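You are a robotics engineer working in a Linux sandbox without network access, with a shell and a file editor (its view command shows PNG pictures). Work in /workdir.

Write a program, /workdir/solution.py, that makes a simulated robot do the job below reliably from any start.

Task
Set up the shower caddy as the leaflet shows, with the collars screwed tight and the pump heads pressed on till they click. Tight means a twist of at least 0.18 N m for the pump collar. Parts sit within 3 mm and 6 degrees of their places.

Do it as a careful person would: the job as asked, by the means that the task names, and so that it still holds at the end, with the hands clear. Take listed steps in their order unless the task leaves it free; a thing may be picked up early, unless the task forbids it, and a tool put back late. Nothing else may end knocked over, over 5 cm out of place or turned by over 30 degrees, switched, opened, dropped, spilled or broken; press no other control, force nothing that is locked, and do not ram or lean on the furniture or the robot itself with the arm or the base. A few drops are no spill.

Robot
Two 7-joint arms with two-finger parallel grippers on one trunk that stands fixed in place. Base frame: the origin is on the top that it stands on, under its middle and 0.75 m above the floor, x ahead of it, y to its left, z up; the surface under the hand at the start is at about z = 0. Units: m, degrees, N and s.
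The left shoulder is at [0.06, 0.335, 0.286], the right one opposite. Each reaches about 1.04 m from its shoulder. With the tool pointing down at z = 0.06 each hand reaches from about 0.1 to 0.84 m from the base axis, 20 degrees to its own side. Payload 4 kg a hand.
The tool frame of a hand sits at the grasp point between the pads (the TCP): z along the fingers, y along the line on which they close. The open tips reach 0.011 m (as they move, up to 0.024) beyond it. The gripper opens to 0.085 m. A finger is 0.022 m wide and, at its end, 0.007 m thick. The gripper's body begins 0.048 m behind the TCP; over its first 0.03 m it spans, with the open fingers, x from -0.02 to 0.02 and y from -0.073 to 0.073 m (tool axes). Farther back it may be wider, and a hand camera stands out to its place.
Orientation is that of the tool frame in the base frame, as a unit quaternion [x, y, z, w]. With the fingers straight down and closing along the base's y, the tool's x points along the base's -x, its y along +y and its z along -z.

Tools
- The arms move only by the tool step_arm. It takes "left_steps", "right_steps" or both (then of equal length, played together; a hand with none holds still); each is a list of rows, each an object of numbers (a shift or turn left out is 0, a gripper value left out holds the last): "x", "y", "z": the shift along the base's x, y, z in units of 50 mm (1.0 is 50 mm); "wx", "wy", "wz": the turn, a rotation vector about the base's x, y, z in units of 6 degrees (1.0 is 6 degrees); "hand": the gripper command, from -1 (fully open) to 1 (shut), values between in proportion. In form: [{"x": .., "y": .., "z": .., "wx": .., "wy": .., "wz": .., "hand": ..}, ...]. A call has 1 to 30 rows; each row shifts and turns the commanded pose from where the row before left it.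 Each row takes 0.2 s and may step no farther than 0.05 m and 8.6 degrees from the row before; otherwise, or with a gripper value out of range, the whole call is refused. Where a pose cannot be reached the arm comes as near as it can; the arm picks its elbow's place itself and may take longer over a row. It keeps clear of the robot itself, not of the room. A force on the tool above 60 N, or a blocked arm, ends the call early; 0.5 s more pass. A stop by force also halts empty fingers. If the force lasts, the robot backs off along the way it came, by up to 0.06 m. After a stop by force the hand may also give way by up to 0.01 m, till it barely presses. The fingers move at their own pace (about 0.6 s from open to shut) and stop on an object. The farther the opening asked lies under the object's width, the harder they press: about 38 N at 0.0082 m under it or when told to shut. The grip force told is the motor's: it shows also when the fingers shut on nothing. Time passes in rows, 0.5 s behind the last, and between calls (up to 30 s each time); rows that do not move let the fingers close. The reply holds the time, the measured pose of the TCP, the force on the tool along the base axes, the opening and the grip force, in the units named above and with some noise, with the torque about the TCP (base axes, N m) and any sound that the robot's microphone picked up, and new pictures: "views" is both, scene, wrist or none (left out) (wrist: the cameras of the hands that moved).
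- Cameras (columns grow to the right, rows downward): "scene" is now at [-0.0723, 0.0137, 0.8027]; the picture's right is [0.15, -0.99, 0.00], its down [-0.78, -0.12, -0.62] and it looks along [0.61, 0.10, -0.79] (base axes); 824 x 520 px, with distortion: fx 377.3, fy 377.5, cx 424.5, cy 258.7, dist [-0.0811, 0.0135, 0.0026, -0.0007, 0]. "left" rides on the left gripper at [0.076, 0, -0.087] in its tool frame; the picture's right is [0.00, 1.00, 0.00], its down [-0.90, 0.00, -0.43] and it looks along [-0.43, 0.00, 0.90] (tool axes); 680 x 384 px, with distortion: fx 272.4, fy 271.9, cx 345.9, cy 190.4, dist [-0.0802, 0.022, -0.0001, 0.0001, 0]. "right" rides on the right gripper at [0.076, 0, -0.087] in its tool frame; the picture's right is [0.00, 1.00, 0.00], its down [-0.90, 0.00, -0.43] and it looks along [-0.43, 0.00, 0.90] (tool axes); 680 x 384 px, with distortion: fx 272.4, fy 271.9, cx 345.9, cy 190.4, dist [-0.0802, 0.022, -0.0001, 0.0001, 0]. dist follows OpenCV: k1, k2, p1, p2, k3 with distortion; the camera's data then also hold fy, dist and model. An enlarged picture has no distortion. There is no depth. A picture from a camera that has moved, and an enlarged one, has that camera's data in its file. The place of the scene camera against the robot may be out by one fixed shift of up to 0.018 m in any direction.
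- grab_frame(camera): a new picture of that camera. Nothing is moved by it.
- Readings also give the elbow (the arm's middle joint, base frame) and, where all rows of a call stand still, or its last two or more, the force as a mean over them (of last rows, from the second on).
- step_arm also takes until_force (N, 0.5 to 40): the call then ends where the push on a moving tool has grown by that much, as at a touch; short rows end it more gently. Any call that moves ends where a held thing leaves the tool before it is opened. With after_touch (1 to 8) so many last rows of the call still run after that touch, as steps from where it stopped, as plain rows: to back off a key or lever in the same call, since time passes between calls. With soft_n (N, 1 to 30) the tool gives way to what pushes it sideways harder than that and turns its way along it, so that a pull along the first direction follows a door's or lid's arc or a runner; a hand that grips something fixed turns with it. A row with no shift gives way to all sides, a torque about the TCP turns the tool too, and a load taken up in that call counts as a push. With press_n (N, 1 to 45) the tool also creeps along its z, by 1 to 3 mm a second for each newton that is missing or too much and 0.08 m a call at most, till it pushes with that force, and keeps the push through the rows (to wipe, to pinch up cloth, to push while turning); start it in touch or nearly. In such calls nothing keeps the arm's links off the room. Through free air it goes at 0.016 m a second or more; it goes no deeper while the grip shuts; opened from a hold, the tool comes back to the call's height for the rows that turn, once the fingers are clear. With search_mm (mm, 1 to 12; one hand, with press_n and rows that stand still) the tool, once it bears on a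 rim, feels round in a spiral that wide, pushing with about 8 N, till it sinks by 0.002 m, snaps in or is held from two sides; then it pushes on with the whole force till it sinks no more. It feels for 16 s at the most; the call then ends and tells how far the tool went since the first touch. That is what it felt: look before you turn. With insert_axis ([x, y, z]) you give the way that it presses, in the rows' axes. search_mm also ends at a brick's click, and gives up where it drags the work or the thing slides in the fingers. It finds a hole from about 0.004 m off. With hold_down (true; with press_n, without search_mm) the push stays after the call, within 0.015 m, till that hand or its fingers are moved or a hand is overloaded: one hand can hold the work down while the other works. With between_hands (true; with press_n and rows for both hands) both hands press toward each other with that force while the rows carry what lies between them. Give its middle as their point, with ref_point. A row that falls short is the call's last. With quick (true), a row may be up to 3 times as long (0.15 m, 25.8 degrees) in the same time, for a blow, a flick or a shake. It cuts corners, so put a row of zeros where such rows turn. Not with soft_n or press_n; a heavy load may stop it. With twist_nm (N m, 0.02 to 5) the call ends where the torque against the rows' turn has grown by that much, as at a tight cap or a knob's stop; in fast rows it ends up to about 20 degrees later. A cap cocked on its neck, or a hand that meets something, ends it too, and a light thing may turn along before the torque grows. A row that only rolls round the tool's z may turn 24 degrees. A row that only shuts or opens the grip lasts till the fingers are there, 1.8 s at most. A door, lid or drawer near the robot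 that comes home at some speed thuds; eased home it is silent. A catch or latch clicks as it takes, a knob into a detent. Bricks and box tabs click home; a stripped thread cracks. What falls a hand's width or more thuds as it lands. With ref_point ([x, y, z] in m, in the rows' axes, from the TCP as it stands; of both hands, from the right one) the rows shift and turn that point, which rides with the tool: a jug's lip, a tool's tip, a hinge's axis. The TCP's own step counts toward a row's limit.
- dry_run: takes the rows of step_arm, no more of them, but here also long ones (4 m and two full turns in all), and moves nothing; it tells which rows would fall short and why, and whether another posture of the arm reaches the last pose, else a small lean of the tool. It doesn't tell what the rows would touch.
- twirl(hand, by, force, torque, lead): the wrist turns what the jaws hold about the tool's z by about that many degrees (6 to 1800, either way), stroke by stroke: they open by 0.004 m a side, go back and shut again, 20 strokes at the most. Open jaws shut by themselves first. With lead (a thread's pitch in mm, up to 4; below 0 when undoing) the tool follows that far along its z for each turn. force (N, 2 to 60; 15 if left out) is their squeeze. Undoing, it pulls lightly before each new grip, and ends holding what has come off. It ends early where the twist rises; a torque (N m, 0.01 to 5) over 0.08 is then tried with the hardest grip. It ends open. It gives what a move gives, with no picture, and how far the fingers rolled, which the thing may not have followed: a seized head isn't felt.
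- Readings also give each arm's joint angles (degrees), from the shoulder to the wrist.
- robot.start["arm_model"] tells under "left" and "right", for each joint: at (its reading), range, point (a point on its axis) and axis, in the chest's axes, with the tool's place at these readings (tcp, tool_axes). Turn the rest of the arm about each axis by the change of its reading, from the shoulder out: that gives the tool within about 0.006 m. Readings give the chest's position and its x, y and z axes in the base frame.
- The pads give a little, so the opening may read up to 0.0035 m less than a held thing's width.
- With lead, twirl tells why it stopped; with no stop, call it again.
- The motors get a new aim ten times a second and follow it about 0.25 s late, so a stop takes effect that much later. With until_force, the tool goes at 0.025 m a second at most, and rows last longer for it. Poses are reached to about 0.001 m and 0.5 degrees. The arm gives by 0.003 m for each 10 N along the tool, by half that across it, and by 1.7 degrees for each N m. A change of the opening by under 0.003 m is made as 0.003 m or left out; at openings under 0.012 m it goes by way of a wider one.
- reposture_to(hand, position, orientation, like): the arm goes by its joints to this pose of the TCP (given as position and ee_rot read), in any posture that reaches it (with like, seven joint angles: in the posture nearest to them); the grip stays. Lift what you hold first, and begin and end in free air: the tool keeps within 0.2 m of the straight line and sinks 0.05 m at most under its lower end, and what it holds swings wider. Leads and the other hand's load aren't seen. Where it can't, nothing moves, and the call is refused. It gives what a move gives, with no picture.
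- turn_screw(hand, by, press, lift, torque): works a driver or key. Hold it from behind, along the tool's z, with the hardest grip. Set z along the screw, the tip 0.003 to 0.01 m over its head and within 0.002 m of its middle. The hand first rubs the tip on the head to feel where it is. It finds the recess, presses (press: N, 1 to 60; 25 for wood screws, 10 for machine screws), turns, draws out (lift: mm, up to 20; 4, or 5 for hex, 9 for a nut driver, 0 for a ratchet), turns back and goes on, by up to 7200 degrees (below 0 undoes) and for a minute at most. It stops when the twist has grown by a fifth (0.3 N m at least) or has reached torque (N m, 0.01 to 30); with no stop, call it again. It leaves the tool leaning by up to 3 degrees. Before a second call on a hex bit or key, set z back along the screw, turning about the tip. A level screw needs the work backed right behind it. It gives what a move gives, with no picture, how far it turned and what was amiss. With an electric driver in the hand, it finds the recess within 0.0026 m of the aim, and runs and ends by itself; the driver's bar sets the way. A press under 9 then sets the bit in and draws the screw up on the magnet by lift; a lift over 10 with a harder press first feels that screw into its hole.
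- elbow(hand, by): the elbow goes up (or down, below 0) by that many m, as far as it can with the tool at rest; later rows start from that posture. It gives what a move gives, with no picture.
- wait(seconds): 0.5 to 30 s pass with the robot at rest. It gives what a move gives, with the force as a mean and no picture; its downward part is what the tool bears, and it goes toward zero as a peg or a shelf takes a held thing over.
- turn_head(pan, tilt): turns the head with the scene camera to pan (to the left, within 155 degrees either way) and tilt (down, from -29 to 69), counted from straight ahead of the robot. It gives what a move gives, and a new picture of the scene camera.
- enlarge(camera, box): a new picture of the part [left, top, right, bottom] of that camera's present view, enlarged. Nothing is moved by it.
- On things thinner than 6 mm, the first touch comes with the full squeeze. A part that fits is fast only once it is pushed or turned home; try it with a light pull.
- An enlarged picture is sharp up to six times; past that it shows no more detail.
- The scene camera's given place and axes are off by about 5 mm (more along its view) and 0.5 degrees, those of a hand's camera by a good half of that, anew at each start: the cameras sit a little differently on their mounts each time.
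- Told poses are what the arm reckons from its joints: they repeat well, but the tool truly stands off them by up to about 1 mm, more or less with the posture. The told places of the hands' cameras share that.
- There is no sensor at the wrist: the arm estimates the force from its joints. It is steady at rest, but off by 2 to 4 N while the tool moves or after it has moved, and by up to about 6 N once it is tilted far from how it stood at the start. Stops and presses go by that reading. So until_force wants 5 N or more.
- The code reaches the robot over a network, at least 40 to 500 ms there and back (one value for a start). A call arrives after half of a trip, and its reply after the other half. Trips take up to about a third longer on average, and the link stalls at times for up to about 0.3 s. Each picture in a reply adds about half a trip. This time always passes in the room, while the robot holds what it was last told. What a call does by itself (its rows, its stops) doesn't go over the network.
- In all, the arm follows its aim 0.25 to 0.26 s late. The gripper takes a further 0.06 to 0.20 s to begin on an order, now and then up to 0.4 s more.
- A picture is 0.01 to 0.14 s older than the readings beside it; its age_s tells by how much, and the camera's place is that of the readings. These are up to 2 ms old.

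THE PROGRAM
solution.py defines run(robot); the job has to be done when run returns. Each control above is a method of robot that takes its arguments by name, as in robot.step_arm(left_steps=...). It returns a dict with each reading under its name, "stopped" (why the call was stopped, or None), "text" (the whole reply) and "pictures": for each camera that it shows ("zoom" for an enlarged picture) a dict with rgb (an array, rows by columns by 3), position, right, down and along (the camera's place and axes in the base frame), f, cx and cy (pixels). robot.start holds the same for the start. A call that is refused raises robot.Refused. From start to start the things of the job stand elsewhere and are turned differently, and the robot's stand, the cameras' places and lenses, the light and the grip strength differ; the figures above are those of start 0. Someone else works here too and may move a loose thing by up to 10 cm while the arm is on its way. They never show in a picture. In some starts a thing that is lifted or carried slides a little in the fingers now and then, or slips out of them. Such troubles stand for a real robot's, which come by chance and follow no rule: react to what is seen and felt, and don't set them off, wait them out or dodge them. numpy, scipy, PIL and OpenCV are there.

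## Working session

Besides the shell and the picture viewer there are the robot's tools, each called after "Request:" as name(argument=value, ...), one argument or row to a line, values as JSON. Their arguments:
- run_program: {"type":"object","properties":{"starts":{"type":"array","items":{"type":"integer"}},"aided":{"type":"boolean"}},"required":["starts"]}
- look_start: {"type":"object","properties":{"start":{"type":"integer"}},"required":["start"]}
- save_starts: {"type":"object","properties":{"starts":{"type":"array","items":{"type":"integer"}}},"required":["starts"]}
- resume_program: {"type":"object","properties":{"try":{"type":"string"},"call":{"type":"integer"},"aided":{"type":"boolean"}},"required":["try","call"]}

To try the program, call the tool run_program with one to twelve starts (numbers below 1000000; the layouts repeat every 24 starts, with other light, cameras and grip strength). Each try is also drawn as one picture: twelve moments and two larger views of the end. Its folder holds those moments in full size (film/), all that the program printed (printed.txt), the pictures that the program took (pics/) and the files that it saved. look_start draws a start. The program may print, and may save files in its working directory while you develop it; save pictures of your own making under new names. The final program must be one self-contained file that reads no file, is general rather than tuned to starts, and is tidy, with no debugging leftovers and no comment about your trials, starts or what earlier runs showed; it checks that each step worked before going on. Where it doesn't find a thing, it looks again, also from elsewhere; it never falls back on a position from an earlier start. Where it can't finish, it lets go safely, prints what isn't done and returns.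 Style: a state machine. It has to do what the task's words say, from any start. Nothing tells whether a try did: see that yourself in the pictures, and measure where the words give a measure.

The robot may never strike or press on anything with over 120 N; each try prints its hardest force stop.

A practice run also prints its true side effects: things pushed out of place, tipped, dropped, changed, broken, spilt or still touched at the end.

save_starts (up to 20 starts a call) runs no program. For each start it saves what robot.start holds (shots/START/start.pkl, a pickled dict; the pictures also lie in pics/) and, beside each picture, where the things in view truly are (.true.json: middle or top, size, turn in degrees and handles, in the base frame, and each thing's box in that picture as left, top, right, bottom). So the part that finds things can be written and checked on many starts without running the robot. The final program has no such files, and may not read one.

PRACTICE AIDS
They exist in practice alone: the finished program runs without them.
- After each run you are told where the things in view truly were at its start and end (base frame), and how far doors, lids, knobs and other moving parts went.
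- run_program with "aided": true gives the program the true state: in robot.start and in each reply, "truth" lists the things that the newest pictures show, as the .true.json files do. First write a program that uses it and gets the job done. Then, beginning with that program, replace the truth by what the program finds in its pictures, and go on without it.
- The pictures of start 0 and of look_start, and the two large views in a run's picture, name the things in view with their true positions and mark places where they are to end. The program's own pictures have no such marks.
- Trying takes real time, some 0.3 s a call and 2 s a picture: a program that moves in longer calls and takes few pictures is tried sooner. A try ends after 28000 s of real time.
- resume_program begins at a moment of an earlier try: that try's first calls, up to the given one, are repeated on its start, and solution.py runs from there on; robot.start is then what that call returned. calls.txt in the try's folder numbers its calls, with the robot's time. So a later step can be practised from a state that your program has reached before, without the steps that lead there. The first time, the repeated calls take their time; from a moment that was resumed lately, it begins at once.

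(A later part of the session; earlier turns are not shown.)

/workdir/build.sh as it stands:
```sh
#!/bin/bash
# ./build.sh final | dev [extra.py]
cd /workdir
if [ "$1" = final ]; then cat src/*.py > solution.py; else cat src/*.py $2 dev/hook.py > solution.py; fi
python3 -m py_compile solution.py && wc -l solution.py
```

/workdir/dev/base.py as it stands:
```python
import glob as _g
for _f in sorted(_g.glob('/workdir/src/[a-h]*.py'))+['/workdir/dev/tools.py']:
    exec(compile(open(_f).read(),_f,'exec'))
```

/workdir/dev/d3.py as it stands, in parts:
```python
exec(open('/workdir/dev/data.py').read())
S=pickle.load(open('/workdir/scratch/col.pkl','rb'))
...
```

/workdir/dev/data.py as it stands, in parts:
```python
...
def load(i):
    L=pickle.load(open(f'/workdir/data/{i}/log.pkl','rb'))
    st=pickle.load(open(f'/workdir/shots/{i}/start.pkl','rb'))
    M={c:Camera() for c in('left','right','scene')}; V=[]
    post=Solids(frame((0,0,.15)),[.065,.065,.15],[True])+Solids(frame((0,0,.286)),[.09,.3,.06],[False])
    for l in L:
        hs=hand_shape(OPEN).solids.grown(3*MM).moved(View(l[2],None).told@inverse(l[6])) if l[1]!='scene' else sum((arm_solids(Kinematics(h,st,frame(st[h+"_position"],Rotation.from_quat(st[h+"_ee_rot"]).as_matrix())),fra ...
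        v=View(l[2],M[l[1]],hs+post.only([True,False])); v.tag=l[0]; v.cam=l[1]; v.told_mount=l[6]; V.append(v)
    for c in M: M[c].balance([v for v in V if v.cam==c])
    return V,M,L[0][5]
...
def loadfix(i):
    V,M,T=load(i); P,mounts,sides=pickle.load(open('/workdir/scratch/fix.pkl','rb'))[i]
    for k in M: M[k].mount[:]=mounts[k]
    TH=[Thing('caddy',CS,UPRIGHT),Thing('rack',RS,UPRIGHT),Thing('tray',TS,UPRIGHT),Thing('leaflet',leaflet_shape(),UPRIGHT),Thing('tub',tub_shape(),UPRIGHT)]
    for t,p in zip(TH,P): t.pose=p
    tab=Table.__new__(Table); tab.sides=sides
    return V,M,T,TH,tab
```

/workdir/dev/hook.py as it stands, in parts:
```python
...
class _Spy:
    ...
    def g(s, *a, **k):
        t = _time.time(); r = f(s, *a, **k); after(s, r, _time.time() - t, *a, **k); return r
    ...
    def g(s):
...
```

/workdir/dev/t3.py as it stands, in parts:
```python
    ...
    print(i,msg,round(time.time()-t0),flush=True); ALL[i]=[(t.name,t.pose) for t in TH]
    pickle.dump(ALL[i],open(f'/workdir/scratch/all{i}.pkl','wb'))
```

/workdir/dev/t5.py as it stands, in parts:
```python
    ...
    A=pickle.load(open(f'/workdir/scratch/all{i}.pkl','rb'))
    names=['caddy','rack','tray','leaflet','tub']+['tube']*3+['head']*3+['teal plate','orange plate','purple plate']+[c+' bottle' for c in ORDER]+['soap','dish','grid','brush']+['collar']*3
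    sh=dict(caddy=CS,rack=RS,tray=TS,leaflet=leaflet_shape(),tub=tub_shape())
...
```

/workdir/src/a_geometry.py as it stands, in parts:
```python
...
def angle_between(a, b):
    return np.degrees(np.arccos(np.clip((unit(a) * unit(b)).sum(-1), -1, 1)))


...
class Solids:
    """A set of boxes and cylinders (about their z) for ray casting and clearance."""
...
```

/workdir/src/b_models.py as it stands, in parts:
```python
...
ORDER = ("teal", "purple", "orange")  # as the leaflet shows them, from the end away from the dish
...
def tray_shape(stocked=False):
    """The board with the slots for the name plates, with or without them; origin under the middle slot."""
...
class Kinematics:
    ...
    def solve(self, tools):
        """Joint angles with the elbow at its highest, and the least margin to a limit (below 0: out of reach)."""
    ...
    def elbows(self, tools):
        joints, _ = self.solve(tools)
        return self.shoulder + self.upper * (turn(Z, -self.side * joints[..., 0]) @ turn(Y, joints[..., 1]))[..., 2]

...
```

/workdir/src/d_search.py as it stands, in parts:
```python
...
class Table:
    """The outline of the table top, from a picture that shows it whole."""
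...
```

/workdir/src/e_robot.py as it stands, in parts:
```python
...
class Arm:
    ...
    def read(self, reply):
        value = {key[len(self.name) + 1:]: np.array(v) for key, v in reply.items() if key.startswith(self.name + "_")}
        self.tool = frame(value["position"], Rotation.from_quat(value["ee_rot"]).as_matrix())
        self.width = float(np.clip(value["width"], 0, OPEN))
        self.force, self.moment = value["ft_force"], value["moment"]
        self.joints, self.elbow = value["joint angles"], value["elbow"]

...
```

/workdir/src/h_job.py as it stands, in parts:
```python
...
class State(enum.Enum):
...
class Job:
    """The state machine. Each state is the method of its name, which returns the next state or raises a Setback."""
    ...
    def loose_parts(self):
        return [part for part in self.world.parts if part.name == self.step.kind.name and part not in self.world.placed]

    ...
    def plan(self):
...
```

```bash
cd /workdir; ./build.sh dev; cat > dev/t4.py <<'EOF'
exec(open('/workdir/dev/data.py').read())
class FR:
    Refused=KeyError
    def __init__(s,i): s.start=pickle.load(open(f'/workdir/shots/{i}/start.pkl','rb'))
def scene(i):
    job=Job(FR(i)); w=job.world
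    for a in job.rig.arms: a.tool=a.home; a.joints=a.kinematics.solve(a.home)[0]; a.elbow=a.kinematics.elbows(a.home)
    A=pickle.load(open(f'/workdir/scratch/all{i}.pkl','rb'))
    names=['caddy','rack','tray','leaflet','tub']+['tube']*3+['head']*3+['teal plate','orange plate','purple plate']+[c+' bottle' for c in ORDER]+['soap','dish','grid','brush']+['collar']*3
    for n,(_,p) in zip(names,A):
        t=[t for t in w.fixtures+w.parts if t.name==n and t.pose is None][0]; t.pose=p; t.sure=p is not None
    w.tray.shape=tray_shape(); w.unknown=Solids()
    w.table=Table.__new__(Table); w.table.sides=pickle.load(open('/workdir/scratch/fix.pkl','rb'))[i][2]
    return job
L=lambda g:int(round(angle_between(g.tool[:3,2],-Z)))
def put(job,step,part=None):
    part=part or job.loose_parts[0]; part.pose=job.seat; job.world.placed.append(part); step.part=part; step.done=step.fast=True
if 't4' in sys.argv[0]:
  for i in map(int,sys.argv[1:]):
    job=scene(i); msg=''; t00=time.time()
    for k,step in enumerate(job.steps):
        job.step=step; job.part=None; t0=time.time(); n=f'{k}{step.kind.name}'; loose=[p for p in job.loose_parts if p.sure]
        try:
            r=job.plan(); m=job.move
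            if r is State.DRAG: msg+=f' {n}:DRAG{(job.slide[2]-job.slide[1])[:2,3].round(3)}'
            elif m.then: msg+=f' {n}:HAND{m.cost:.0f}'
            elif m.cost>7: msg+=f' {n}:{m.cost:.0f}/{L(m.take.grip)}'
        except Setback as e:
            msg+=f' {n}:NONE'; job.part=None
            for p in loose: p.sure=True
        if time.time()-t0>25: msg+=f'({n} {time.time()-t0:.0f}s)'
        put(job,step,job.part)
    print(i,msg,round(time.time()-t00),flush=True)
EOF
export OMP_NUM_THREADS=1 OPENBLAS_NUM_THREADS=1; (nohup python3 dev/t4.py 3 5 9 11 15 16 17 21 0 6 7 10 12 14 20 23 > scratch/t4.txt 2>&1 &) ; sleep 45; cat scratch/t4.txt
```

```text
2602 solution.py
3  6
```

Request:
run_program(
  starts=[1,2,4,8,13,18,19,22],
  aided=true,
)

```text
start 1: the program ran to its end; ended at 990 s after 317 calls; force stops 0; side effects: none; picture: runs/018_start1/film.png
truly, at the start (base frame, m): shower caddy middle [0.487, 0.008, 0.015], turned -175.0 degrees; refill bottle middle [0.405, -0.37, 0.068], turned 90.0 degrees; pump tube middle [0.396, 0.202, 0.084], turned 90.0 degrees; name plate middle [0.48, -0.295, 0.021], turned 90.0 degrees; refill bottle middle [0.371, -0.282, 0.068], turned -25.0 degrees; pump tube middle [0.396, 0.277, 0.084], turned 90.0 degrees; name plate middle [0.48, -0.445, 0.021], turned 90.0 degrees; refill bottle middle [0.337, -0.467, 0.062], turned 12.0 degrees; pump tube middle [0.396, 0.352, 0.084], turned 90.0 degrees; name plate middle [0.48, -0.37, 0.021], turned 90.0 degrees; drip dish middle [0.599, -0.473, 0.023], turned -116.0 degrees; soap grid middle [0.57, -0.365, 0.02], turned 90.0 degrees; olive soap middle [0.609, -0.26, 0.023], turned 144.0 degrees; hand brush middle [0.61, 0.239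, 0.054], turned 139.0 degrees; pump collar middle [0.626, 0.389, 0.015], turned -157.0 degrees; pump head middle [0.531, 0.202, 0.032], turned 90.0 degrees
truly, at the end (base frame, m): 
collar: it does not go in
collar: it does not go in
collar: it does not go in
collar: it does not go in
collar: it does not go in
collar: it does not go in
collar: it does not go in
collar: it does not go in
collar: it does not go in
collar: it does not go in
collar: it does not go in
collar: it does not go in
collar: it does not go in
not done: collar, head, head, head, teal plate, purple plate, orange plate, dish, grid, soap, brush

start 2: the program ran to its end; ended at 1225 s after 478 calls; force stops 0; side effects: none; picture: runs/018_start2/film.png
truly, at the start (base frame, m): shower caddy middle [0.487, -0.096, 0.015], turned 179.0 degrees; refill bottle middle [0.405, -0.37, 0.068], turned 90.0 degrees; pump tube middle [0.405, 0.195, 0.084], turned 90.0 degrees; name plate middle [0.48, -0.295, 0.021], turned 90.0 degrees; refill bottle middle [0.425, -0.188, 0.043], turned 169.0 degrees; pump tube middle [0.405, 0.27, 0.084], turned 90.0 degrees; name plate middle [0.48, -0.445, 0.021], turned 90.0 degrees; refill bottle middle [0.458, -0.544, 0.025], turned 133.0 degrees; pump tube middle [0.405, 0.345, 0.084], turned 90.0 degrees; name plate middle [0.48, -0.37, 0.021], turned 90.0 degrees; drip dish middle [0.628, -0.483, 0.023], turned -138.0 degrees; soap grid middle [0.605, -0.372, 0.02], turned -11.0 degrees; olive soap middle [0.532, -0.256, 0.023], turned 86.0 degrees; hand brush middle [0.595, 0.323, 0.054], turned 178.0 degrees; pump collar middle [0.623, 0.167, 0.019], turned -106.0 degrees; pump head middle [0.54, 0.195, 0.032], turned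 90.0 degrees
truly, at the end (base frame, m): shower caddy middle [0.487, -0.096, 0.015], turned 179.0 degrees; refill bottle middle [0.615, -0.113, 0.064], turned 90.0 degrees; pump tube middle [0.615, -0.112, 0.086], turned 46.0 degrees; name plate middle [0.616, -0.062, 0.035], turned 179.0 degrees; refill bottle middle [0.54, -0.111, 0.064], turned 89.0 degrees; pump tube middle [0.541, -0.111, 0.086], turned 60.0 degrees; name plate middle [0.541, -0.061, 0.035], turned 179.0 degrees; refill bottle middle [0.465, -0.111, 0.064], turned -1.0 degrees; pump tube middle [0.465, -0.11, 0.086], turned 53.0 degrees; name plate middle [0.466, -0.06, 0.035], turned 179.0 degrees; drip dish middle [0.36, -0.094, 0.033], turned -1.0 degrees; soap grid middle [0.36, -0.094, 0.045], turned -1.0 degrees; olive soap middle [0.36, -0.095, 0.063], turned 179.0 degrees; hand brush middle [0.414, -0.111, 0.052], turned 0.0 degrees; pump collar middle [0.54, -0.111, 0.115], turned -158.0 degrees; pump head middle [0.615, -0.102, 0.155], turned 179.0 degrees
head: it is fast, but does not seem to sit quite right
grid: the right arm was stopped: stopped in row 9 (right hand): the held thing left the tool; the commanded pose is now the measured one
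the caddy is set up

start 4: the program ran to its end; ended at 1160 s after 472 calls; force stops 0; side effects: none; picture: runs/018_start4/film.png
truly, at the start (base frame, m): shower caddy middle [0.524, -0.098, 0.015], turned 98.0 degrees; refill bottle middle [0.424, -0.406, 0.068], turned -124.0 degrees; pump tube middle [0.412, 0.152, 0.084], turned 88.0 degrees; name plate middle [0.48, -0.345, 0.021], turned 90.0 degrees; refill bottle middle [0.398, -0.319, 0.068], turned -142.0 degrees; pump tube middle [0.414, 0.227, 0.084], turned 88.0 degrees; name plate middle [0.48, -0.495, 0.021], turned 90.0 degrees; refill bottle middle [0.409, -0.61, 0.025], turned 14.0 degrees; pump tube middle [0.417, 0.302, 0.084], turned 88.0 degrees; name plate middle [0.48, -0.42, 0.021], turned 90.0 degrees; drip dish middle [0.55, -0.511, 0.023], turned 57.0 degrees; soap grid middle [0.57, -0.415, 0.02], turned 90.0 degrees; olive soap middle [0.62, -0.326, 0.023], turned -120.0 degrees; hand brush middle [0.619, 0.32, 0.054], turned 132.0 degrees; pump collar middle [0.476, 0.149, 0.019], turned 88.0 degrees; pump head middle [0.547, 0.147, 0.032], turned 88.0 degrees
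truly, at the end (base frame, m): shower caddy middle [0.524, -0.098, 0.015], turned 98.0 degrees; refill bottle middle [0.526, -0.227, 0.064], turned -82.0 degrees; pump tube middle [0.526, -0.227, 0.086], turned 40.0 degrees; name plate middle [0.577, -0.22, 0.035], turned 98.0 degrees; refill bottle middle [0.516, -0.152, 0.064], turned -83.0 degrees; pump tube middle [0.517, -0.153, 0.086], turned 55.0 degrees; name plate middle [0.567, -0.146, 0.035], turned 97.0 degrees; refill bottle middle [0.506, -0.078, 0.064], turned 7.0 degrees; pump tube middle [0.506, -0.078, 0.086], turned 52.0 degrees; name plate middle [0.557, -0.072, 0.035], turned 97.0 degrees; drip dish middle [0.507, 0.029, 0.033], turned 98.0 degrees; soap grid middle [0.507, 0.03, 0.045], turned 98.0 degrees; olive soap middle [0.509, 0.029, 0.063], turned -84.0 degrees; hand brush middle [0.5, -0.028, 0.052], turned -83.0 degrees; pump collar middle [0.526, -0.227, 0.115], turned 177.0 degrees; pump head middle [0.536, -0.226, 0.155], turned 99.0 degrees
collar: it is fast, but does not seem to sit quite right
head: it is fast, but does not seem to sit quite right
grid: the right arm was stopped: stopped in row 3 (right hand): the held thing left the tool; the commanded pose is now the measured one
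the caddy is set up

start 8: the program ran to its end; ended at 1254 s after 480 calls; force stops 0; side effects: none; picture: runs/018_start8/film.png
truly, at the start (base frame, m): shower caddy middle [0.528, -0.038, 0.015], turned 89.0 degrees; refill bottle middle [0.376, -0.401, 0.068], turned -36.0 degrees; pump tube middle [0.405, 0.195, 0.084], turned 90.0 degrees; name plate middle [0.48, -0.295, 0.021], turned 90.0 degrees; refill bottle middle [0.44, -0.172, 0.025], turned -97.0 degrees; pump tube middle [0.405, 0.27, 0.084], turned 90.0 degrees; name plate middle [0.48, -0.445, 0.021], turned 90.0 degrees; refill bottle middle [0.408, -0.509, 0.063], turned 138.0 degrees; pump tube middle [0.405, 0.345, 0.084], turned 90.0 degrees; name plate middle [0.48, -0.37, 0.021], turned 90.0 degrees; drip dish middle [0.542, -0.457, 0.023], turned -160.0 degrees; soap grid middle [0.57, -0.365, 0.02], turned 90.0 degrees; olive soap middle [0.543, -0.266, 0.023], turned -169.0 degrees; hand brush middle [0.338, 0.363, 0.044], turned -22.0 degrees; pump collar middle [0.627, 0.214, 0.019], turned -47.0 degrees; pump head middle [0.54, 0.195, 0.032], turned 90.0 degrees
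truly, at the end (base frame, m): shower caddy middle [0.528, -0.038, 0.015], turned 89.0 degrees; refill bottle middle [0.511, -0.165, 0.064], turned -1.0 degrees; pump tube middle [0.511, -0.165, 0.086], turned 51.0 degrees; name plate middle [0.562, -0.166, 0.035], turned 89.0 degrees; refill bottle middle [0.512, -0.09, 0.064], turned -91.0 degrees; pump tube middle [0.512, -0.091, 0.086], turned 58.0 degrees; name plate middle [0.563, -0.091, 0.035], turned 89.0 degrees; refill bottle middle [0.513, -0.016, 0.064], turned -91.0 degrees; pump tube middle [0.514, -0.015, 0.086], turned 59.0 degrees; name plate middle [0.564, -0.016, 0.035], turned 89.0 degrees; drip dish middle [0.531, 0.09, 0.033], turned -91.0 degrees; soap grid middle [0.531, 0.09, 0.045], turned 89.0 degrees; olive soap middle [0.531, 0.091, 0.063], turned -91.0 degrees; hand brush middle [0.515, 0.036, 0.052], turned 90.0 degrees; pump collar middle [0.511, -0.165, 0.115], turned -103.0 degrees; pump head middle [0.524, -0.015, 0.155], turned 89.0 degrees
teal plate: the left arm was stopped: stopped in row 3 (left hand): the held thing left the tool; the commanded pose is now the measured one
orange plate: there is no way to carry it
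orange plate: there is no way to carry it
the caddy is set up

start 13: the program ran to its end; ended at 1113 s after 427 calls; force stops 1, the hardest at 60 N; side effects: none; picture: runs/018_start13/film.png
truly, at the start (base frame, m): shower caddy middle [0.49, -0.151, 0.015], turned 2.0 degrees; refill bottle middle [0.4, -0.358, 0.068], turned 88.0 degrees; pump tube middle [0.439, 0.192, 0.084], turned 97.0 degrees; name plate middle [0.478, -0.286, 0.021], turned 88.0 degrees; refill bottle middle [0.393, -0.281, 0.068], turned -17.0 degrees; pump tube middle [0.431, 0.266, 0.084], turned 97.0 degrees; name plate middle [0.472, -0.436, 0.021], turned 88.0 degrees; refill bottle middle [0.397, -0.433, 0.068], turned 88.0 degrees; pump tube middle [0.422, 0.34, 0.084], turned 97.0 degrees; name plate middle [0.475, -0.361, 0.021], turned 88.0 degrees; drip dish middle [0.56, -0.491, 0.021], turned -164.0 degrees; soap grid middle [0.565, -0.36, 0.02], turned 88.0 degrees; olive soap middle [0.644, -0.262, 0.021], turned -65.0 degrees; hand brush middle [0.501, 0.283, 0.054], turned -68.0 degrees; pump collar middle [0.505, 0.219, 0.019], turned -151.0 degrees; pump head middle [0.574, 0.208, 0.032], turned 97.0 degrees
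truly, at the end (base frame, m): shower caddy middle [0.49, -0.151, 0.015], turned 2.0 degrees; refill bottle middle [0.363, -0.141, 0.064], turned -178.0 degrees; pump tube middle [0.363, -0.141, 0.086], turned 76.0 degrees; name plate middle [0.364, -0.192, 0.035], turned 3.0 degrees; refill bottle middle [0.437, -0.138, 0.064], turned 2.0 degrees; pump tube middle [0.437, -0.138, 0.086], turned 79.0 degrees; name plate middle [0.439, -0.189, 0.035], turned 2.0 degrees; refill bottle middle [0.511, -0.135, 0.064], turned 92.0 degrees; pump tube middle [0.511, -0.135, 0.086], turned 50.0 degrees; name plate middle [0.514, -0.186, 0.035], turned 2.0 degrees; drip dish middle [0.618, -0.146, 0.033], turned 2.0 degrees; soap grid middle [0.617, -0.145, 0.045], turned -178.0 degrees; olive soap middle [0.619, -0.145, 0.063], turned 2.0 degrees; hand brush middle [0.563, -0.133, 0.052], turned 2.0 degrees; pump collar middle [0.363, -0.141, 0.115], turned -145.0 degrees; pump head middle [0.438, -0.149, 0.155], turned 2.0 degrees
grid: it is not where it was
the caddy is set up

start 18: the program ran to its end; ended at 1104 s after 453 calls; force stops 0; side effects: none; picture: runs/018_start18/film.png
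truly, at the start (base frame, m): shower caddy middle [0.51, -0.027, 0.015], turned -107.0 degrees; refill bottle middle [0.678, -0.34, 0.068], turned -158.0 degrees; pump tube middle [0.29, 0.071, 0.084], turned 135.0 degrees; name plate middle [0.689, -0.223, 0.021], turned 135.0 degrees; refill bottle middle [0.499, -0.245, 0.025], turned -107.0 degrees; pump tube middle [0.237, 0.124, 0.084], turned 135.0 degrees; name plate middle [0.795, -0.329, 0.021], turned 135.0 degrees; refill bottle middle [0.742, -0.382, 0.068], turned 135.0 degrees; pump tube middle [0.184, 0.177, 0.084], turned 135.0 degrees; name plate middle [0.742, -0.276, 0.021], turned 135.0 degrees; drip dish middle [0.877, -0.28, 0.023], turned -61.0 degrees; soap grid middle [0.803, -0.209, 0.02], turned 135.0 degrees; olive soap middle [0.779, -0.11, 0.023], turned 78.0 degrees; hand brush middle [0.302, 0.33, 0.054], turned 45.0 degrees; pump collar middle [0.429, 0.206, 0.019], turned 121.0 degrees; pump head middle [0.386, 0.166, 0.032], turned 135.0 degrees
truly, at the end (base frame, m): shower caddy middle [0.51, -0.027, 0.015], turned -107.0 degrees; refill bottle middle [0.561, 0.091, 0.064], turned -107.0 degrees; pump tube middle [0.561, 0.092, 0.086], turned 116.0 degrees; name plate middle [0.512, 0.106, 0.035], turned 73.0 degrees; refill bottle middle [0.54, 0.02, 0.064], turned 164.0 degrees; pump tube middle [0.54, 0.02, 0.086], turned 88.0 degrees; name plate middle [0.491, 0.034, 0.035], turned 73.0 degrees; refill bottle middle [0.518, -0.052, 0.064], turned -107.0 degrees; pump tube middle [0.518, -0.053, 0.086], turned 64.0 degrees; name plate middle [0.469, -0.038, 0.035], turned 73.0 degrees; drip dish middle [0.474, -0.149, 0.033], turned -107.0 degrees; soap grid middle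 [0.475, -0.149, 0.045], turned 73.0 degrees; olive soap middle [0.474, -0.149, 0.063], turned 73.0 degrees; hand brush middle [0.504, -0.101, 0.052], turned 73.0 degrees; pump collar middle [0.561, 0.091, 0.115], turned 86.0 degrees; pump head middle [0.55, 0.095, 0.155], turned -107.0 degrees
head: the right arm was stopped: stopped in row 3 (right hand): the held thing left the tool; the commanded pose is now the measured one
the caddy is set up

start 19: the program ran to its end; ended at 1258 s after 442 calls; force stops 0; side effects: none; picture: runs/018_start19/film.png
truly, at the start (base frame, m): shower caddy middle [0.52, -0.075, 0.015], turned 134.0 degrees; refill bottle middle [0.63, -0.416, 0.025], turned 134.0 degrees; pump tube middle [0.271, 0.059, 0.084], turned 132.0 degrees; name plate middle [0.69, -0.223, 0.021], turned 136.0 degrees; refill bottle middle [0.62, -0.29, 0.068], turned -42.0 degrees; pump tube middle [0.22, 0.115, 0.084], turned 132.0 degrees; name plate middle [0.797, -0.328, 0.021], turned 136.0 degrees; refill bottle middle [0.767, -0.402, 0.068], turned -52.0 degrees; pump tube middle [0.17, 0.171, 0.084], turned 132.0 degrees; name plate middle [0.744, -0.275, 0.021], turned 136.0 degrees; drip dish middle [0.915, -0.245, 0.023], turned -74.0 degrees; soap grid middle [0.803, -0.188, 0.02], turned 158.0 degrees; olive soap middle [0.747, -0.1, 0.022], turned -85.0 degrees; hand brush middle [0.312, 0.302, 0.054], turned 96.0 degrees; pump collar middle [0.401, 0.216, 0.019], turned 142.0 degrees; pump head middle [0.371, 0.15, 0.032], turned 132.0 degrees
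truly, at the end (base frame, m): shower caddy middle [0.519, -0.076, 0.015], turned 135.0 degrees; refill bottle middle [0.598, -0.177, 0.064], turned -135.0 degrees; pump tube middle [0.599, -0.178, 0.086], turned 90.0 degrees; name plate middle [0.635, -0.141, 0.035], turned -45.0 degrees; refill bottle middle [0.545, -0.124, 0.064], turned -135.0 degrees; pump tube middle [0.546, -0.125, 0.086], turned 91.0 degrees; name plate middle [0.582, -0.088, 0.035], turned -45.0 degrees; refill bottle middle [0.492, -0.071, 0.064], turned -135.0 degrees; pump tube middle [0.493, -0.071, 0.086], turned 26.0 degrees; name plate middle [0.529, -0.036, 0.035], turned -45.0 degrees; drip dish middle [0.427, 0.014, 0.033], turned -45.0 degrees; soap grid middle [0.427, 0.014, 0.045], turned 136.0 degrees; olive soap middle [0.429, 0.016, 0.063], turned -45.0 degrees; hand brush middle [0.456, -0.035, 0.052], turned 136.0 degrees; pump collar middle [0.598, -0.177, 0.115], turned 30.0 degrees; pump head middle [0.606, -0.171, 0.155], turned 136.0 degrees
teal bottle: it does not go in
the caddy is set up

start 22: the program ran to its end; ended at 1188 s after 484 calls; force stops 1, the hardest at 72 N; side effects: none; picture: runs/018_start22/film.png
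truly, at the start (base frame, m): shower caddy middle [0.501, -0.13, 0.015], turned -162.0 degrees; refill bottle middle [0.37, -0.374, 0.068], turned -78.0 degrees; pump tube middle [0.405, 0.195, 0.084], turned 90.0 degrees; name plate middle [0.465, -0.301, 0.021], turned 86.0 degrees; refill bottle middle [0.39, -0.296, 0.068], turned 86.0 degrees; pump tube middle [0.405, 0.27, 0.084], turned 90.0 degrees; name plate middle [0.456, -0.45, 0.021], turned 86.0 degrees; refill bottle middle [0.402, -0.468, 0.068], turned 76.0 degrees; pump tube middle [0.405, 0.345, 0.084], turned 90.0 degrees; name plate middle [0.461, -0.376, 0.021], turned 86.0 degrees; drip dish middle [0.546, -0.456, 0.023], turned 86.0 degrees; soap grid middle [0.551, -0.376, 0.02], turned 86.0 degrees; olive soap middle [0.555, -0.301, 0.023], turned 86.0 degrees; hand brush middle [0.611, 0.353, 0.054], turned 60.0 degrees; pump collar middle [0.625, 0.222, 0.019], turned 172.0 degrees; pump head middle [0.54, 0.195, 0.032], turned 90.0 degrees
truly, at the end (base frame, m): shower caddy middle [0.501, -0.13, 0.015], turned -162.0 degrees; refill bottle middle [0.627, -0.103, 0.064], turned -72.0 degrees; pump tube middle [0.627, -0.104, 0.086], turned 46.0 degrees; name plate middle [0.611, -0.055, 0.035], turned -162.0 degrees; refill bottle middle [0.556, -0.127, 0.064], turned 108.0 degrees; pump tube middle [0.557, -0.127, 0.086], turned 50.0 degrees; name plate middle [0.54, -0.079, 0.035], turned -162.0 degrees; refill bottle middle [0.485, -0.151, 0.064], turned 108.0 degrees; pump tube middle [0.485, -0.151, 0.086], turned 50.0 degrees; name plate middle [0.468, -0.103, 0.035], turned -162.0 degrees; drip dish middle [0.38, -0.17, 0.033], turned -162.0 degrees; soap grid middle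 [0.381, -0.171, 0.045], turned -161.0 degrees; olive soap middle [0.379, -0.169, 0.063], turned -161.0 degrees; hand brush middle [0.437, -0.167, 0.052], turned 17.0 degrees; pump collar middle [0.627, -0.103, 0.115], turned 168.0 degrees; pump head middle [0.624, -0.094, 0.155], turned -162.0 degrees
brush: the left arm was stopped: stopped in row 27 (left hand): the held thing left the tool; the commanded pose is now the measured one
the caddy is set up
```

```bash
cd /workdir; cat scratch/t4.txt; for s in 1 2 4 8 13 18 19 22; do tail -1 runs/018_start$s/log.txt; done; grep -n "==\|SETBACK" runs/018_start1/log.txt | cut -c1-170 | sed -n 7,13p
```

```text
3  6
5  8collar:NONE(8collar 40s) 56
9  10
11  62
15  2orange bottle:HAND4 16grid:DRAG[-0.074 -0.031] 35
16  24
17  12teal plate:DRAG[-0.057  0.057] 13purple plate:HAND4 54
21  34
0  2orange bottle:DRAG[0.    0.025] 27
6  8collar:NONE 32
7  14
10  24
12  0teal bottle:HAND4 19
14  8collar:NONE(8collar 41s) 53
20  14
23  2orange bottle:HAND3 24
[317 990s] END real 2342 cpu 62 MB 394
[476 1225s] END real 2287 cpu 64 MB 443
[472 1160s] END real 2110 cpu 65 MB 436
[480 1254s] END real 2376 cpu 92 MB 430
[427 1113s] END real 2047 cpu 61 MB 388
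[453 1104s] END real 2126 cpu 61 MB 457
[442 1258s] END real 2489 cpu 72 MB 388
[484 1188s] END real 2194 cpu 61 MB 442
114:[139 297s] == collar left cost 0.7 lean 13 w 34 open 0.05/0.05 from [627.9, 321.5, 8.4] y-76.5 t32.5 cpu 3s real 467s
132:[164 438s] == collar left cost 0.9 lean 7 w 34 open 0.05/0.05 from [467.1, 271.7, 9.9] y-107.3 t0.0 cpu 2s real 750s
153:[190 597s] == collar left cost 2.1 lean 180 w 34 open 0.05/0.046 THEN right cost 2.1 lean 0 w 34 open 0.046/0.05 from [628.9, 391.2, 23.3] y-110.0 t154.4 cpu 14s real
172:[215 682s] SETBACK collar in lower : it does not go in
175:[216 683s] == collar right cost 0.2 lean 0 w 34 open 0.046/0.05 from [464.6, -12.9, 158.0] y-115.0 t0.2 cpu 0s real 1274s
184:[223 695s] SETBACK collar in lower : it does not go in
187:[224 696s] == collar right cost 0.2 lean 0 w 34 open 0.046/0.05 from [466.8, -10.2, 162.9] y-115.2 t0.4 cpu 0s real 1302s
```

```bash
cd /workdir; n=$(grep -n "SETBACK" runs/018_start1/log.txt | head -1 | cut -d: -f1); sed -n "$((n-17)),$((n+14))p" runs/018_start1/log.txt | cut -c1-250
```

```text
[194 621s]   feel met=False tool [631.1, 392.3, 29.3] y21.4 t155.5 part  F[-0.3, 0.9, 1.4]
[195 623s]   grip 0 w=0.0339
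[197 628s] STATE offer
[199 628s]   held collar #[198, 199] firm p0.49 loose p0.59 [-1.1, -0.1, -0.0] [-0.7, 2.9, -0.3] SLID (0.46:1.4/0.70:1.3) TRUE[0.0, 0.3, 0.3] t84 y-176.0
[202 635s]   sight collar #[201, 202] d[0.8, 0.1, -1.0] r[-1.5, 0.1, -2.1] p0.64 (0.61:1.3/0.63:0.6) c0.74 TRUE[-0.5, 0.3, 1.0] t84 y-176.0
[203 640s]   feel met=False tool [479.4, 43.1, 212.5] y171.0 t83.0 part  F[2.0, 0.9, 1.3]
[204 641s]   grip 0 w=0.0339
[205 643s]   grip 0.046 w=0.0455
[207 646s]     elbow left {'by': 0.024053656396323064}  F [4.2, -0.2, 2.3] w 0.0455
[211 657s]   held collar #[210, 211] firm p0.55 loose p0.56 [-0.0, -0.0, 0.6] [1.1, 0.2, -0.2] firm (0.59:1.1/0.49:1.1) TRUE[0.2, 1.3, -0.5] t179 y-71.0
[211 657s]   sight caddy #[210] d[0.2, -0.4, -0.0] r[0.0, -0.0, -0.0] p0.80 (0.80:0.3) c0.16 TRUE[-0.1, 1.5, -1.2] t0 y-175.0
[211 657s]   sight orange bottle #[210] d[0.5, 0.4, 0.0] r[0.0, 0.0, 0.1] p0.85 (0.85:0.8) c0.60 TRUE[0.0, 0.8, -0.3] t0 y5.0
[212 659s]   feel met=False tool [466.8, -10.2, 182.8] y19.9 t179.9 part [467.3, -10.2, 157.3] y-115.1 t0.1 F[0.1, -0.9, 0.7]
[213 662s]     step_arm right {'until_force': 6} stopped in row 9 (right hand): FORCE as the tool got F [-0.1, 0.6, 1.8] w 0.0339
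[213 662s]   feel met=True tool [466.8, -9.0, 161.6] y19.9 t179.9 part [467.3, -9.0, 136.1] y-115.1 t0.1 F[-0.1, 0.6, 1.8]
[214 680s]     step_arm right {'press_n': 10, 'insert_axis': [0, 0, -1], 'search_mm': 4} the right tool went since the first touch: [0.0001, -0.0029, -0.0002] F [1.2, 1.7, 6.1] w 0.0339
[214 680s]   push (10, 1) {'search_mm': 4} tool [466.4, -11.7, 146.0] y19.9 t179.4 part [467.1, -11.6, 120.5] y-115.1 t0.5 F[1.2, 1.7, 6.1]
[215 682s] SETBACK collar in lower : it does not go in
[215 682s] STATE recover
[216 683s]   grip 0 w=0.0339
[216 683s] == collar right cost 0.2 lean 0 w 34 open 0.046/0.05 from [464.6, -12.9, 158.0] y-115.0 t0.2 cpu 0s real 1274s
[219 685s]   held collar #[218, 219] firm p0.55 loose p0.56 [-0.3, -0.2, -0.5] [0.2, -1.1, 0.0] firm (0.55:1.1/0.52:1.1) TRUE[0.3, 1.3, -0.5] t179 y-71.0
[219 685s]   sight caddy #[218] d[0.3, 0.2, 0.3] r[0.0, 0.0, 0.0] p0.79 (0.79:0.3) c0.45 TRUE[-0.4, 1.3, -1.6] t0 y-175.0
[219 685s]   sight orange bottle #[218] d[-0.8, -0.7, 0.1] r[0.0, 0.0, 0.0] p0.85 (0.85:0.7) c0.59 TRUE[0.1, 0.7, -0.4] t0 y5.0
[220 687s]   feel met=False tool [465.2, -10.4, 183.3] y19.9 t179.7 part [465.6, -10.3, 158.1] y-115.1 t0.2 F[0.1, 0.7, 1.2]
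[221 690s]     step_arm right {'until_force': 6} stopped in row 8 (right hand): FORCE as the tool got F [-0.2, 0.6, 2.3] w 0.0339
[221 690s]   feel met=True tool [465.9, -11.3, 161.4] y19.9 t179.7 part [466.3, -11.0, 136.2] y-115.1 t0.3 F[-0.2, 0.6, 2.3]
[222 693s]     step_arm right {'press_n': 10, 'insert_axis': [0, 0, -1], 'search_mm': 4} the right tool went since the first touch: [0.0002, 0.0006, -0.0152]|stopped in row 5 (right hand): it sank and bears again, or is held from two sides; the comma
[222 693s]   push (10, 1) {'search_mm': 4} tool [466.1, -10.4, 146.1] y19.8 t179.4 part [466.7, -10.2, 120.9] y-115.2 t0.4 F[0.0, 0.1, 1.0]
[223 695s] SETBACK collar in lower : it does not go in
[223 695s] STATE recover
[224 696s]   grip 0 w=0.0339
```

```bash
cd /workdir; export OMP_NUM_THREADS=1 OPENBLAS_NUM_THREADS=1; grep -n "note collar\|sight collar" runs/018_start1/log.txt | cut -c1-200 | head -14; python3 dev/replay.py 018_start1 192 193 198 199 210 211
```

```text
34:[39 96s]   note collar [627.9, 321.5, 8.4] y-76.5 t32.5 p0.58 c0.86 s2.70
35:[39 96s]   note collar [467.1, 271.7, 9.9] y-107.3 t0.0 p0.52 c0.71 s2.95
36:[39 96s]   note collar [628.9, 391.2, 23.3] y-110.0 t154.4 p0.55 c0.78 s2.49 TRUE[0.4, 0.1, 0.0] t25 y-157.0
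115:[142 305s]   sight collar #[141, 142] d[0.3, -0.0, -0.4] r[-0.8, -1.2, 1.1] p0.72 (0.67:1.5/0.73:1.6) c0.91
124:[154 326s]   sight collar #[153, 154] d[0.6, -0.5, -0.7] r[-1.5, 1.4, 0.0] p0.64 (0.57:1.3/0.69:0.9) c-0.09
131:[164 438s]   sight collar #[163, 164] d[0.7, -0.6, -0.6] r[-1.6, 0.3, -0.0] p0.73 (0.68:1.3/0.75:1.2) c0.00
133:[167 445s]   sight collar #[166, 167] d[-0.2, 0.3, -0.3] r[-0.0, -0.0, 0.0] p0.56 (0.59:1.2/0.28:0.2) c0.49
145:[180 484s]   sight collar #[179, 180] d[-0.7, 0.1, -0.7] r[-0.5, 0.9, 0.0] p0.68 (0.70:1.3/0.63:1.1) c-0.06
152:[190 597s]   sight collar #[189, 190] d[0.1, -0.7, -0.6] r[-2.2, 0.0, 0.0] p0.65 (0.62:1.3/0.64:1.3) c0.00
154:[193 617s]   sight collar #[192, 193] d[-0.0, 0.1, -0.4] r[0.0, -1.2, 0.7] p0.57 (0.49:1.8/0.62:1.8) c0.83 TRUE[0.2, 0.1, 0.5] t25 y-157.0
159:[202 635s]   sight collar #[201, 202] d[0.8, 0.1, -1.0] r[-1.5, 0.1, -2.1] p0.64 (0.61:1.3/0.63:0.6) c0.74 TRUE[-0.5, 0.3, 1.0] t84 y-176.0
ok
```

View /workdir/scratch/o.png

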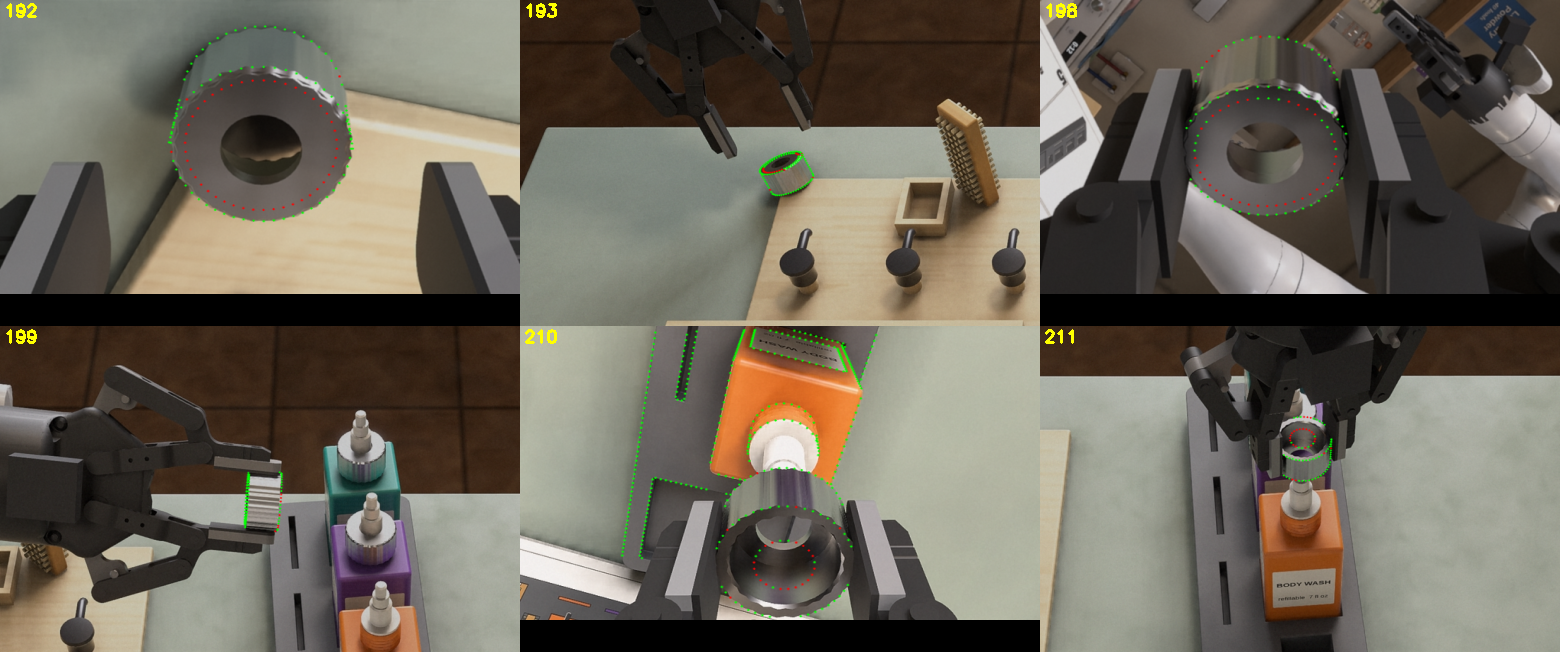

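```bash
cd /workdir; cat > dev/ctx.sh <<'EOF'
#!/bin/bash
# ctx.sh RUN pattern before after [width] [nth]
f=/workdir/runs/$1/log.txt; n=$(grep -n -- "$2" $f | sed -n "${6:-1}p" | cut -d: -f1)
sed -n "$((n-$3>0?n-$3:1)),$((n+$4))p" $f | sed -e 's/the commanded pose is now the measured one//; s/stopped in row/row/; s/, .insert_axis.: \[0, 0, -1\]//; s/ as the tool got//; s/  */ /g' | cut -c1-${5:-200}
EOF
chmod +x dev/ctx.sh
for s in 13 22; do echo "--- $s"; grep -n "above 60\|overload\|too high\|force stop\|above the" runs/018_start$s/log.txt | cut -c1-260; done; grep -h "stopped" runs/018_start{13,22}/log.txt | grep -v "FORCE\|it sank" | cut -c1-300
```

```text
--- 13
--- 22
[161 436s]     twirl left {'by': 720, 'force': 20, 'torque': 0.33, 'lead': 3} fingers rolled: 332.0|strokes: 4|stopped: the twist at the wrist rose to the torque asked for F [0.0, 1.3, -0.4] w 0.0493
[195 601s]     twirl right {'by': 720, 'force': 20, 'torque': 0.33, 'lead': 3} fingers rolled: 362.0|strokes: 4|stopped: the twist at the wrist rose to the torque asked for F [-1.1, 1.0, -0.1] w 0.0507
[221 749s]     twirl left {'by': 720, 'force': 20, 'torque': 0.33, 'lead': 3} fingers rolled: 373.0|strokes: 5|stopped: the twist at the wrist rose to the torque asked for F [0.6, 1.6, 1.9] w 0.0503
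[247 795s]     step_arm left {'press_n': 45, 'insert_axis': [0, 0, -1]} heard: snap|stops so far: 1, the hardest at 60 N|stopped in row 6 (left hand): the force on the tool passed its limit at 60 N (the readings are from after the stop); the commanded pose is now the measured one F [0.5, 1.6, 0.8] w
[165 427s]     twirl right {'by': 720, 'force': 20, 'torque': 0.33, 'lead': 3} fingers rolled: 361.0|strokes: 5|stopped: the twist at the wrist rose to the torque asked for F [0.9, 0.4, 0.3] w 0.0505
[191 571s]     twirl left {'by': 720, 'force': 20, 'torque': 0.33, 'lead': 3} fingers rolled: 370.0|strokes: 5|stopped: the twist at the wrist rose to the torque asked for F [0.2, -1.3, 0.7] w 0.05
[230 729s]     twirl right {'by': 720, 'force': 20, 'torque': 0.33, 'lead': 3} fingers rolled: 352.0|strokes: 4|stopped: the twist at the wrist rose to the torque asked for F [-0.7, 0.4, -0.1] w 0.0505
[255 773s]     step_arm right {'press_n': 45, 'insert_axis': [0, 0, -1]} heard: snap|stops so far: 1, the hardest at 72 N|stopped in row 7 (right hand): the force on the tool passed its limit at 72 N (the readings are from after the stop); the commanded pose is now the measured one F [-0.7, 0.9, 1.8
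[435 1100s]     step_arm left {} heard: thud|stops so far: 1, the hardest at 72 N|stopped in row 27 (left hand): the held thing left the tool; the commanded pose is now the measured one F [2.2, 0.6, 0.2] w 0.0
[435 1100s] SETBACK brush in carry : the left arm was stopped: stopped in row 27 (left hand): the held thing left the tool; the commanded pose is now the measured one
```

```bash
cd /workdir; dev/ctx.sh 018_start22 "passed its limit" 5 3 210; echo; for s in 2 4 8 13 18 19 22; do echo "start $s: $(grep -E "snap|  push \((30|45)" runs/018_start$s/log.txt | sed -e "s/.*'press_n': \([0-9]*\).*heard: snap.*/SNAP\1/; s/.*push (\([0-9]*\).*tool \[[^,]*, [^,]*, \([0-9.]*\)\].*F\[\(.*\)\]/\1:z\2:F\3;/" | tr '\n' ' ')"; done
```

```text
[251 762s] sight head #[250, 251] d[0.4, 0.6, 3.5] r[0.4, -0.0, -0.2] p0.75 (0.76:1.7/0.69:1.4) c0.40 TRUE[1.1, -0.5, 0.7] t0 y-161.0
[251 762s] STATE press
[253 768s] step_arm right {'until_force': 6} row 9 (right hand): FORCE F [0.9, 0.4, 2.4] w 0.0015
[253 768s] feel met=True tool [627.4, -103.4, 196.1] y18.6 t179.5 part F[0.9, 0.4, 2.4]
[254 771s] push (30, 2) {} tool [628.7, -102.9, 195.6] y18.6 t179.5 part F[-5.6, -0.9, 30.3]
[255 773s] step_arm right {'press_n': 45} heard: snap|stops so far: 1, the hardest at 72 N|row 7 (right hand): the force on the tool passed its limit at 72 N (the readings are from after the stop); F [-0.7, 0.9
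[255 773s] push (45, 2) {} tool [629.5, -103.4, 188.5] y18.6 t179.7 part F[-0.7, 0.9, 1.8]
[256 775s] step_arm right {} stops so far: 1, the hardest at 72 N F [-0.1, 0.2, -0.1] w 0.04
[258 775s] sight head #[257, 258] d[0.4, 0.3, -0.4] r[-0.1, -0.3, -0.8] p0.77 (0.72:1.7/0.77:2.0) c0.25 TRUE[0.0, -1.3, 1.2] t0 y-162.0

start 2: SNAP30 30:z187.8:F-5.0, -5.0, 27.3; SNAP30 30:z188.4:F-5.8, 3.3, 25.1; SNAP30 30:z188.3:F-4.0, 6.0, 29.3; 
start 4: SNAP30 30:z189.8:F-4.1, 1.1, 29.6; SNAP30 30:z188.7:F-4.5, 5.4, 30.2; 30:z188.6:F-4.4, 5.0, 30.2; 45:z188.6:F-7.0, 8.3, 45.0; 45:z188.6:F-7.1, 7.9, 45.9; SNAP30 30:z188.8:F-4.6, 4.5, 30.3; 
start 8: SNAP30 30:z187.9:F-5.1, 6.8, 31.1; SNAP30 30:z188.0:F-4.5, 4.8, 29.0; 30:z191.8:F-4.4, 4.1, 25.7; SNAP45 45:z187.9:F-7.0, 8.9, 44.6; 
start 13: 30:z195.4:F0.1, 5.7, 29.2; 45:z195.5:F-2.6, 10.0, 45.1; SNAP45 45:z188.5:F0.5, 1.6, 0.8; 30:z192.2:F-3.1, 4.7, 29.6; SNAP45 45:z188.1:F-7.0, 9.4, 44.4; SNAP30 30:z188.3:F-2.4, 4.7, 20.4; 
start 18: SNAP30 30:z188.1:F-4.9, -4.0, 30.1; 30:z188.3:F-4.7, -5.2, 30.8; 45:z188.1:F-6.9, -8.2, 44.7; 45:z188.0:F-7.1, -8.4, 44.8; SNAP30 30:z188.0:F-7.6, -6.1, 30.8; 30:z188.2:F-4.2, -4.5, 29.6; 45:z187.8:F-8.5, -7.6, 45.3; 45:z187.8:F-8.3, -7.4, 43.9; SNAP30 30:z188.1:F-6.0, -2.5, 30.6; 
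start 19: SNAP30 30:z188.2:F-8.4, -1.9, 30.4; 30:z193.2:F-6.5, -3.5, 30.4; SNAP45 45:z189.1:F-9.8, -5.4, 45.0; 30:z192.3:F-5.5, -3.7, 30.7; SNAP45 45:z188.3:F-9.6, -6.9, 45.8; 
start 22: 30:z195.6:F-5.6, -0.9, 30.3; SNAP45 45:z188.5:F-0.7, 0.9, 1.8; SNAP30 30:z187.7:F-5.2, 3.7, 29.9; SNAP30 30:z188.1:F-2.5, 3.1, 29.6; 30:z188.1:F-2.4, 4.9, 30.1; 45:z187.8:F-4.3, 7.7, 44.1; 45:z188.0:F-4.4, 7.5, 45.3; 
```

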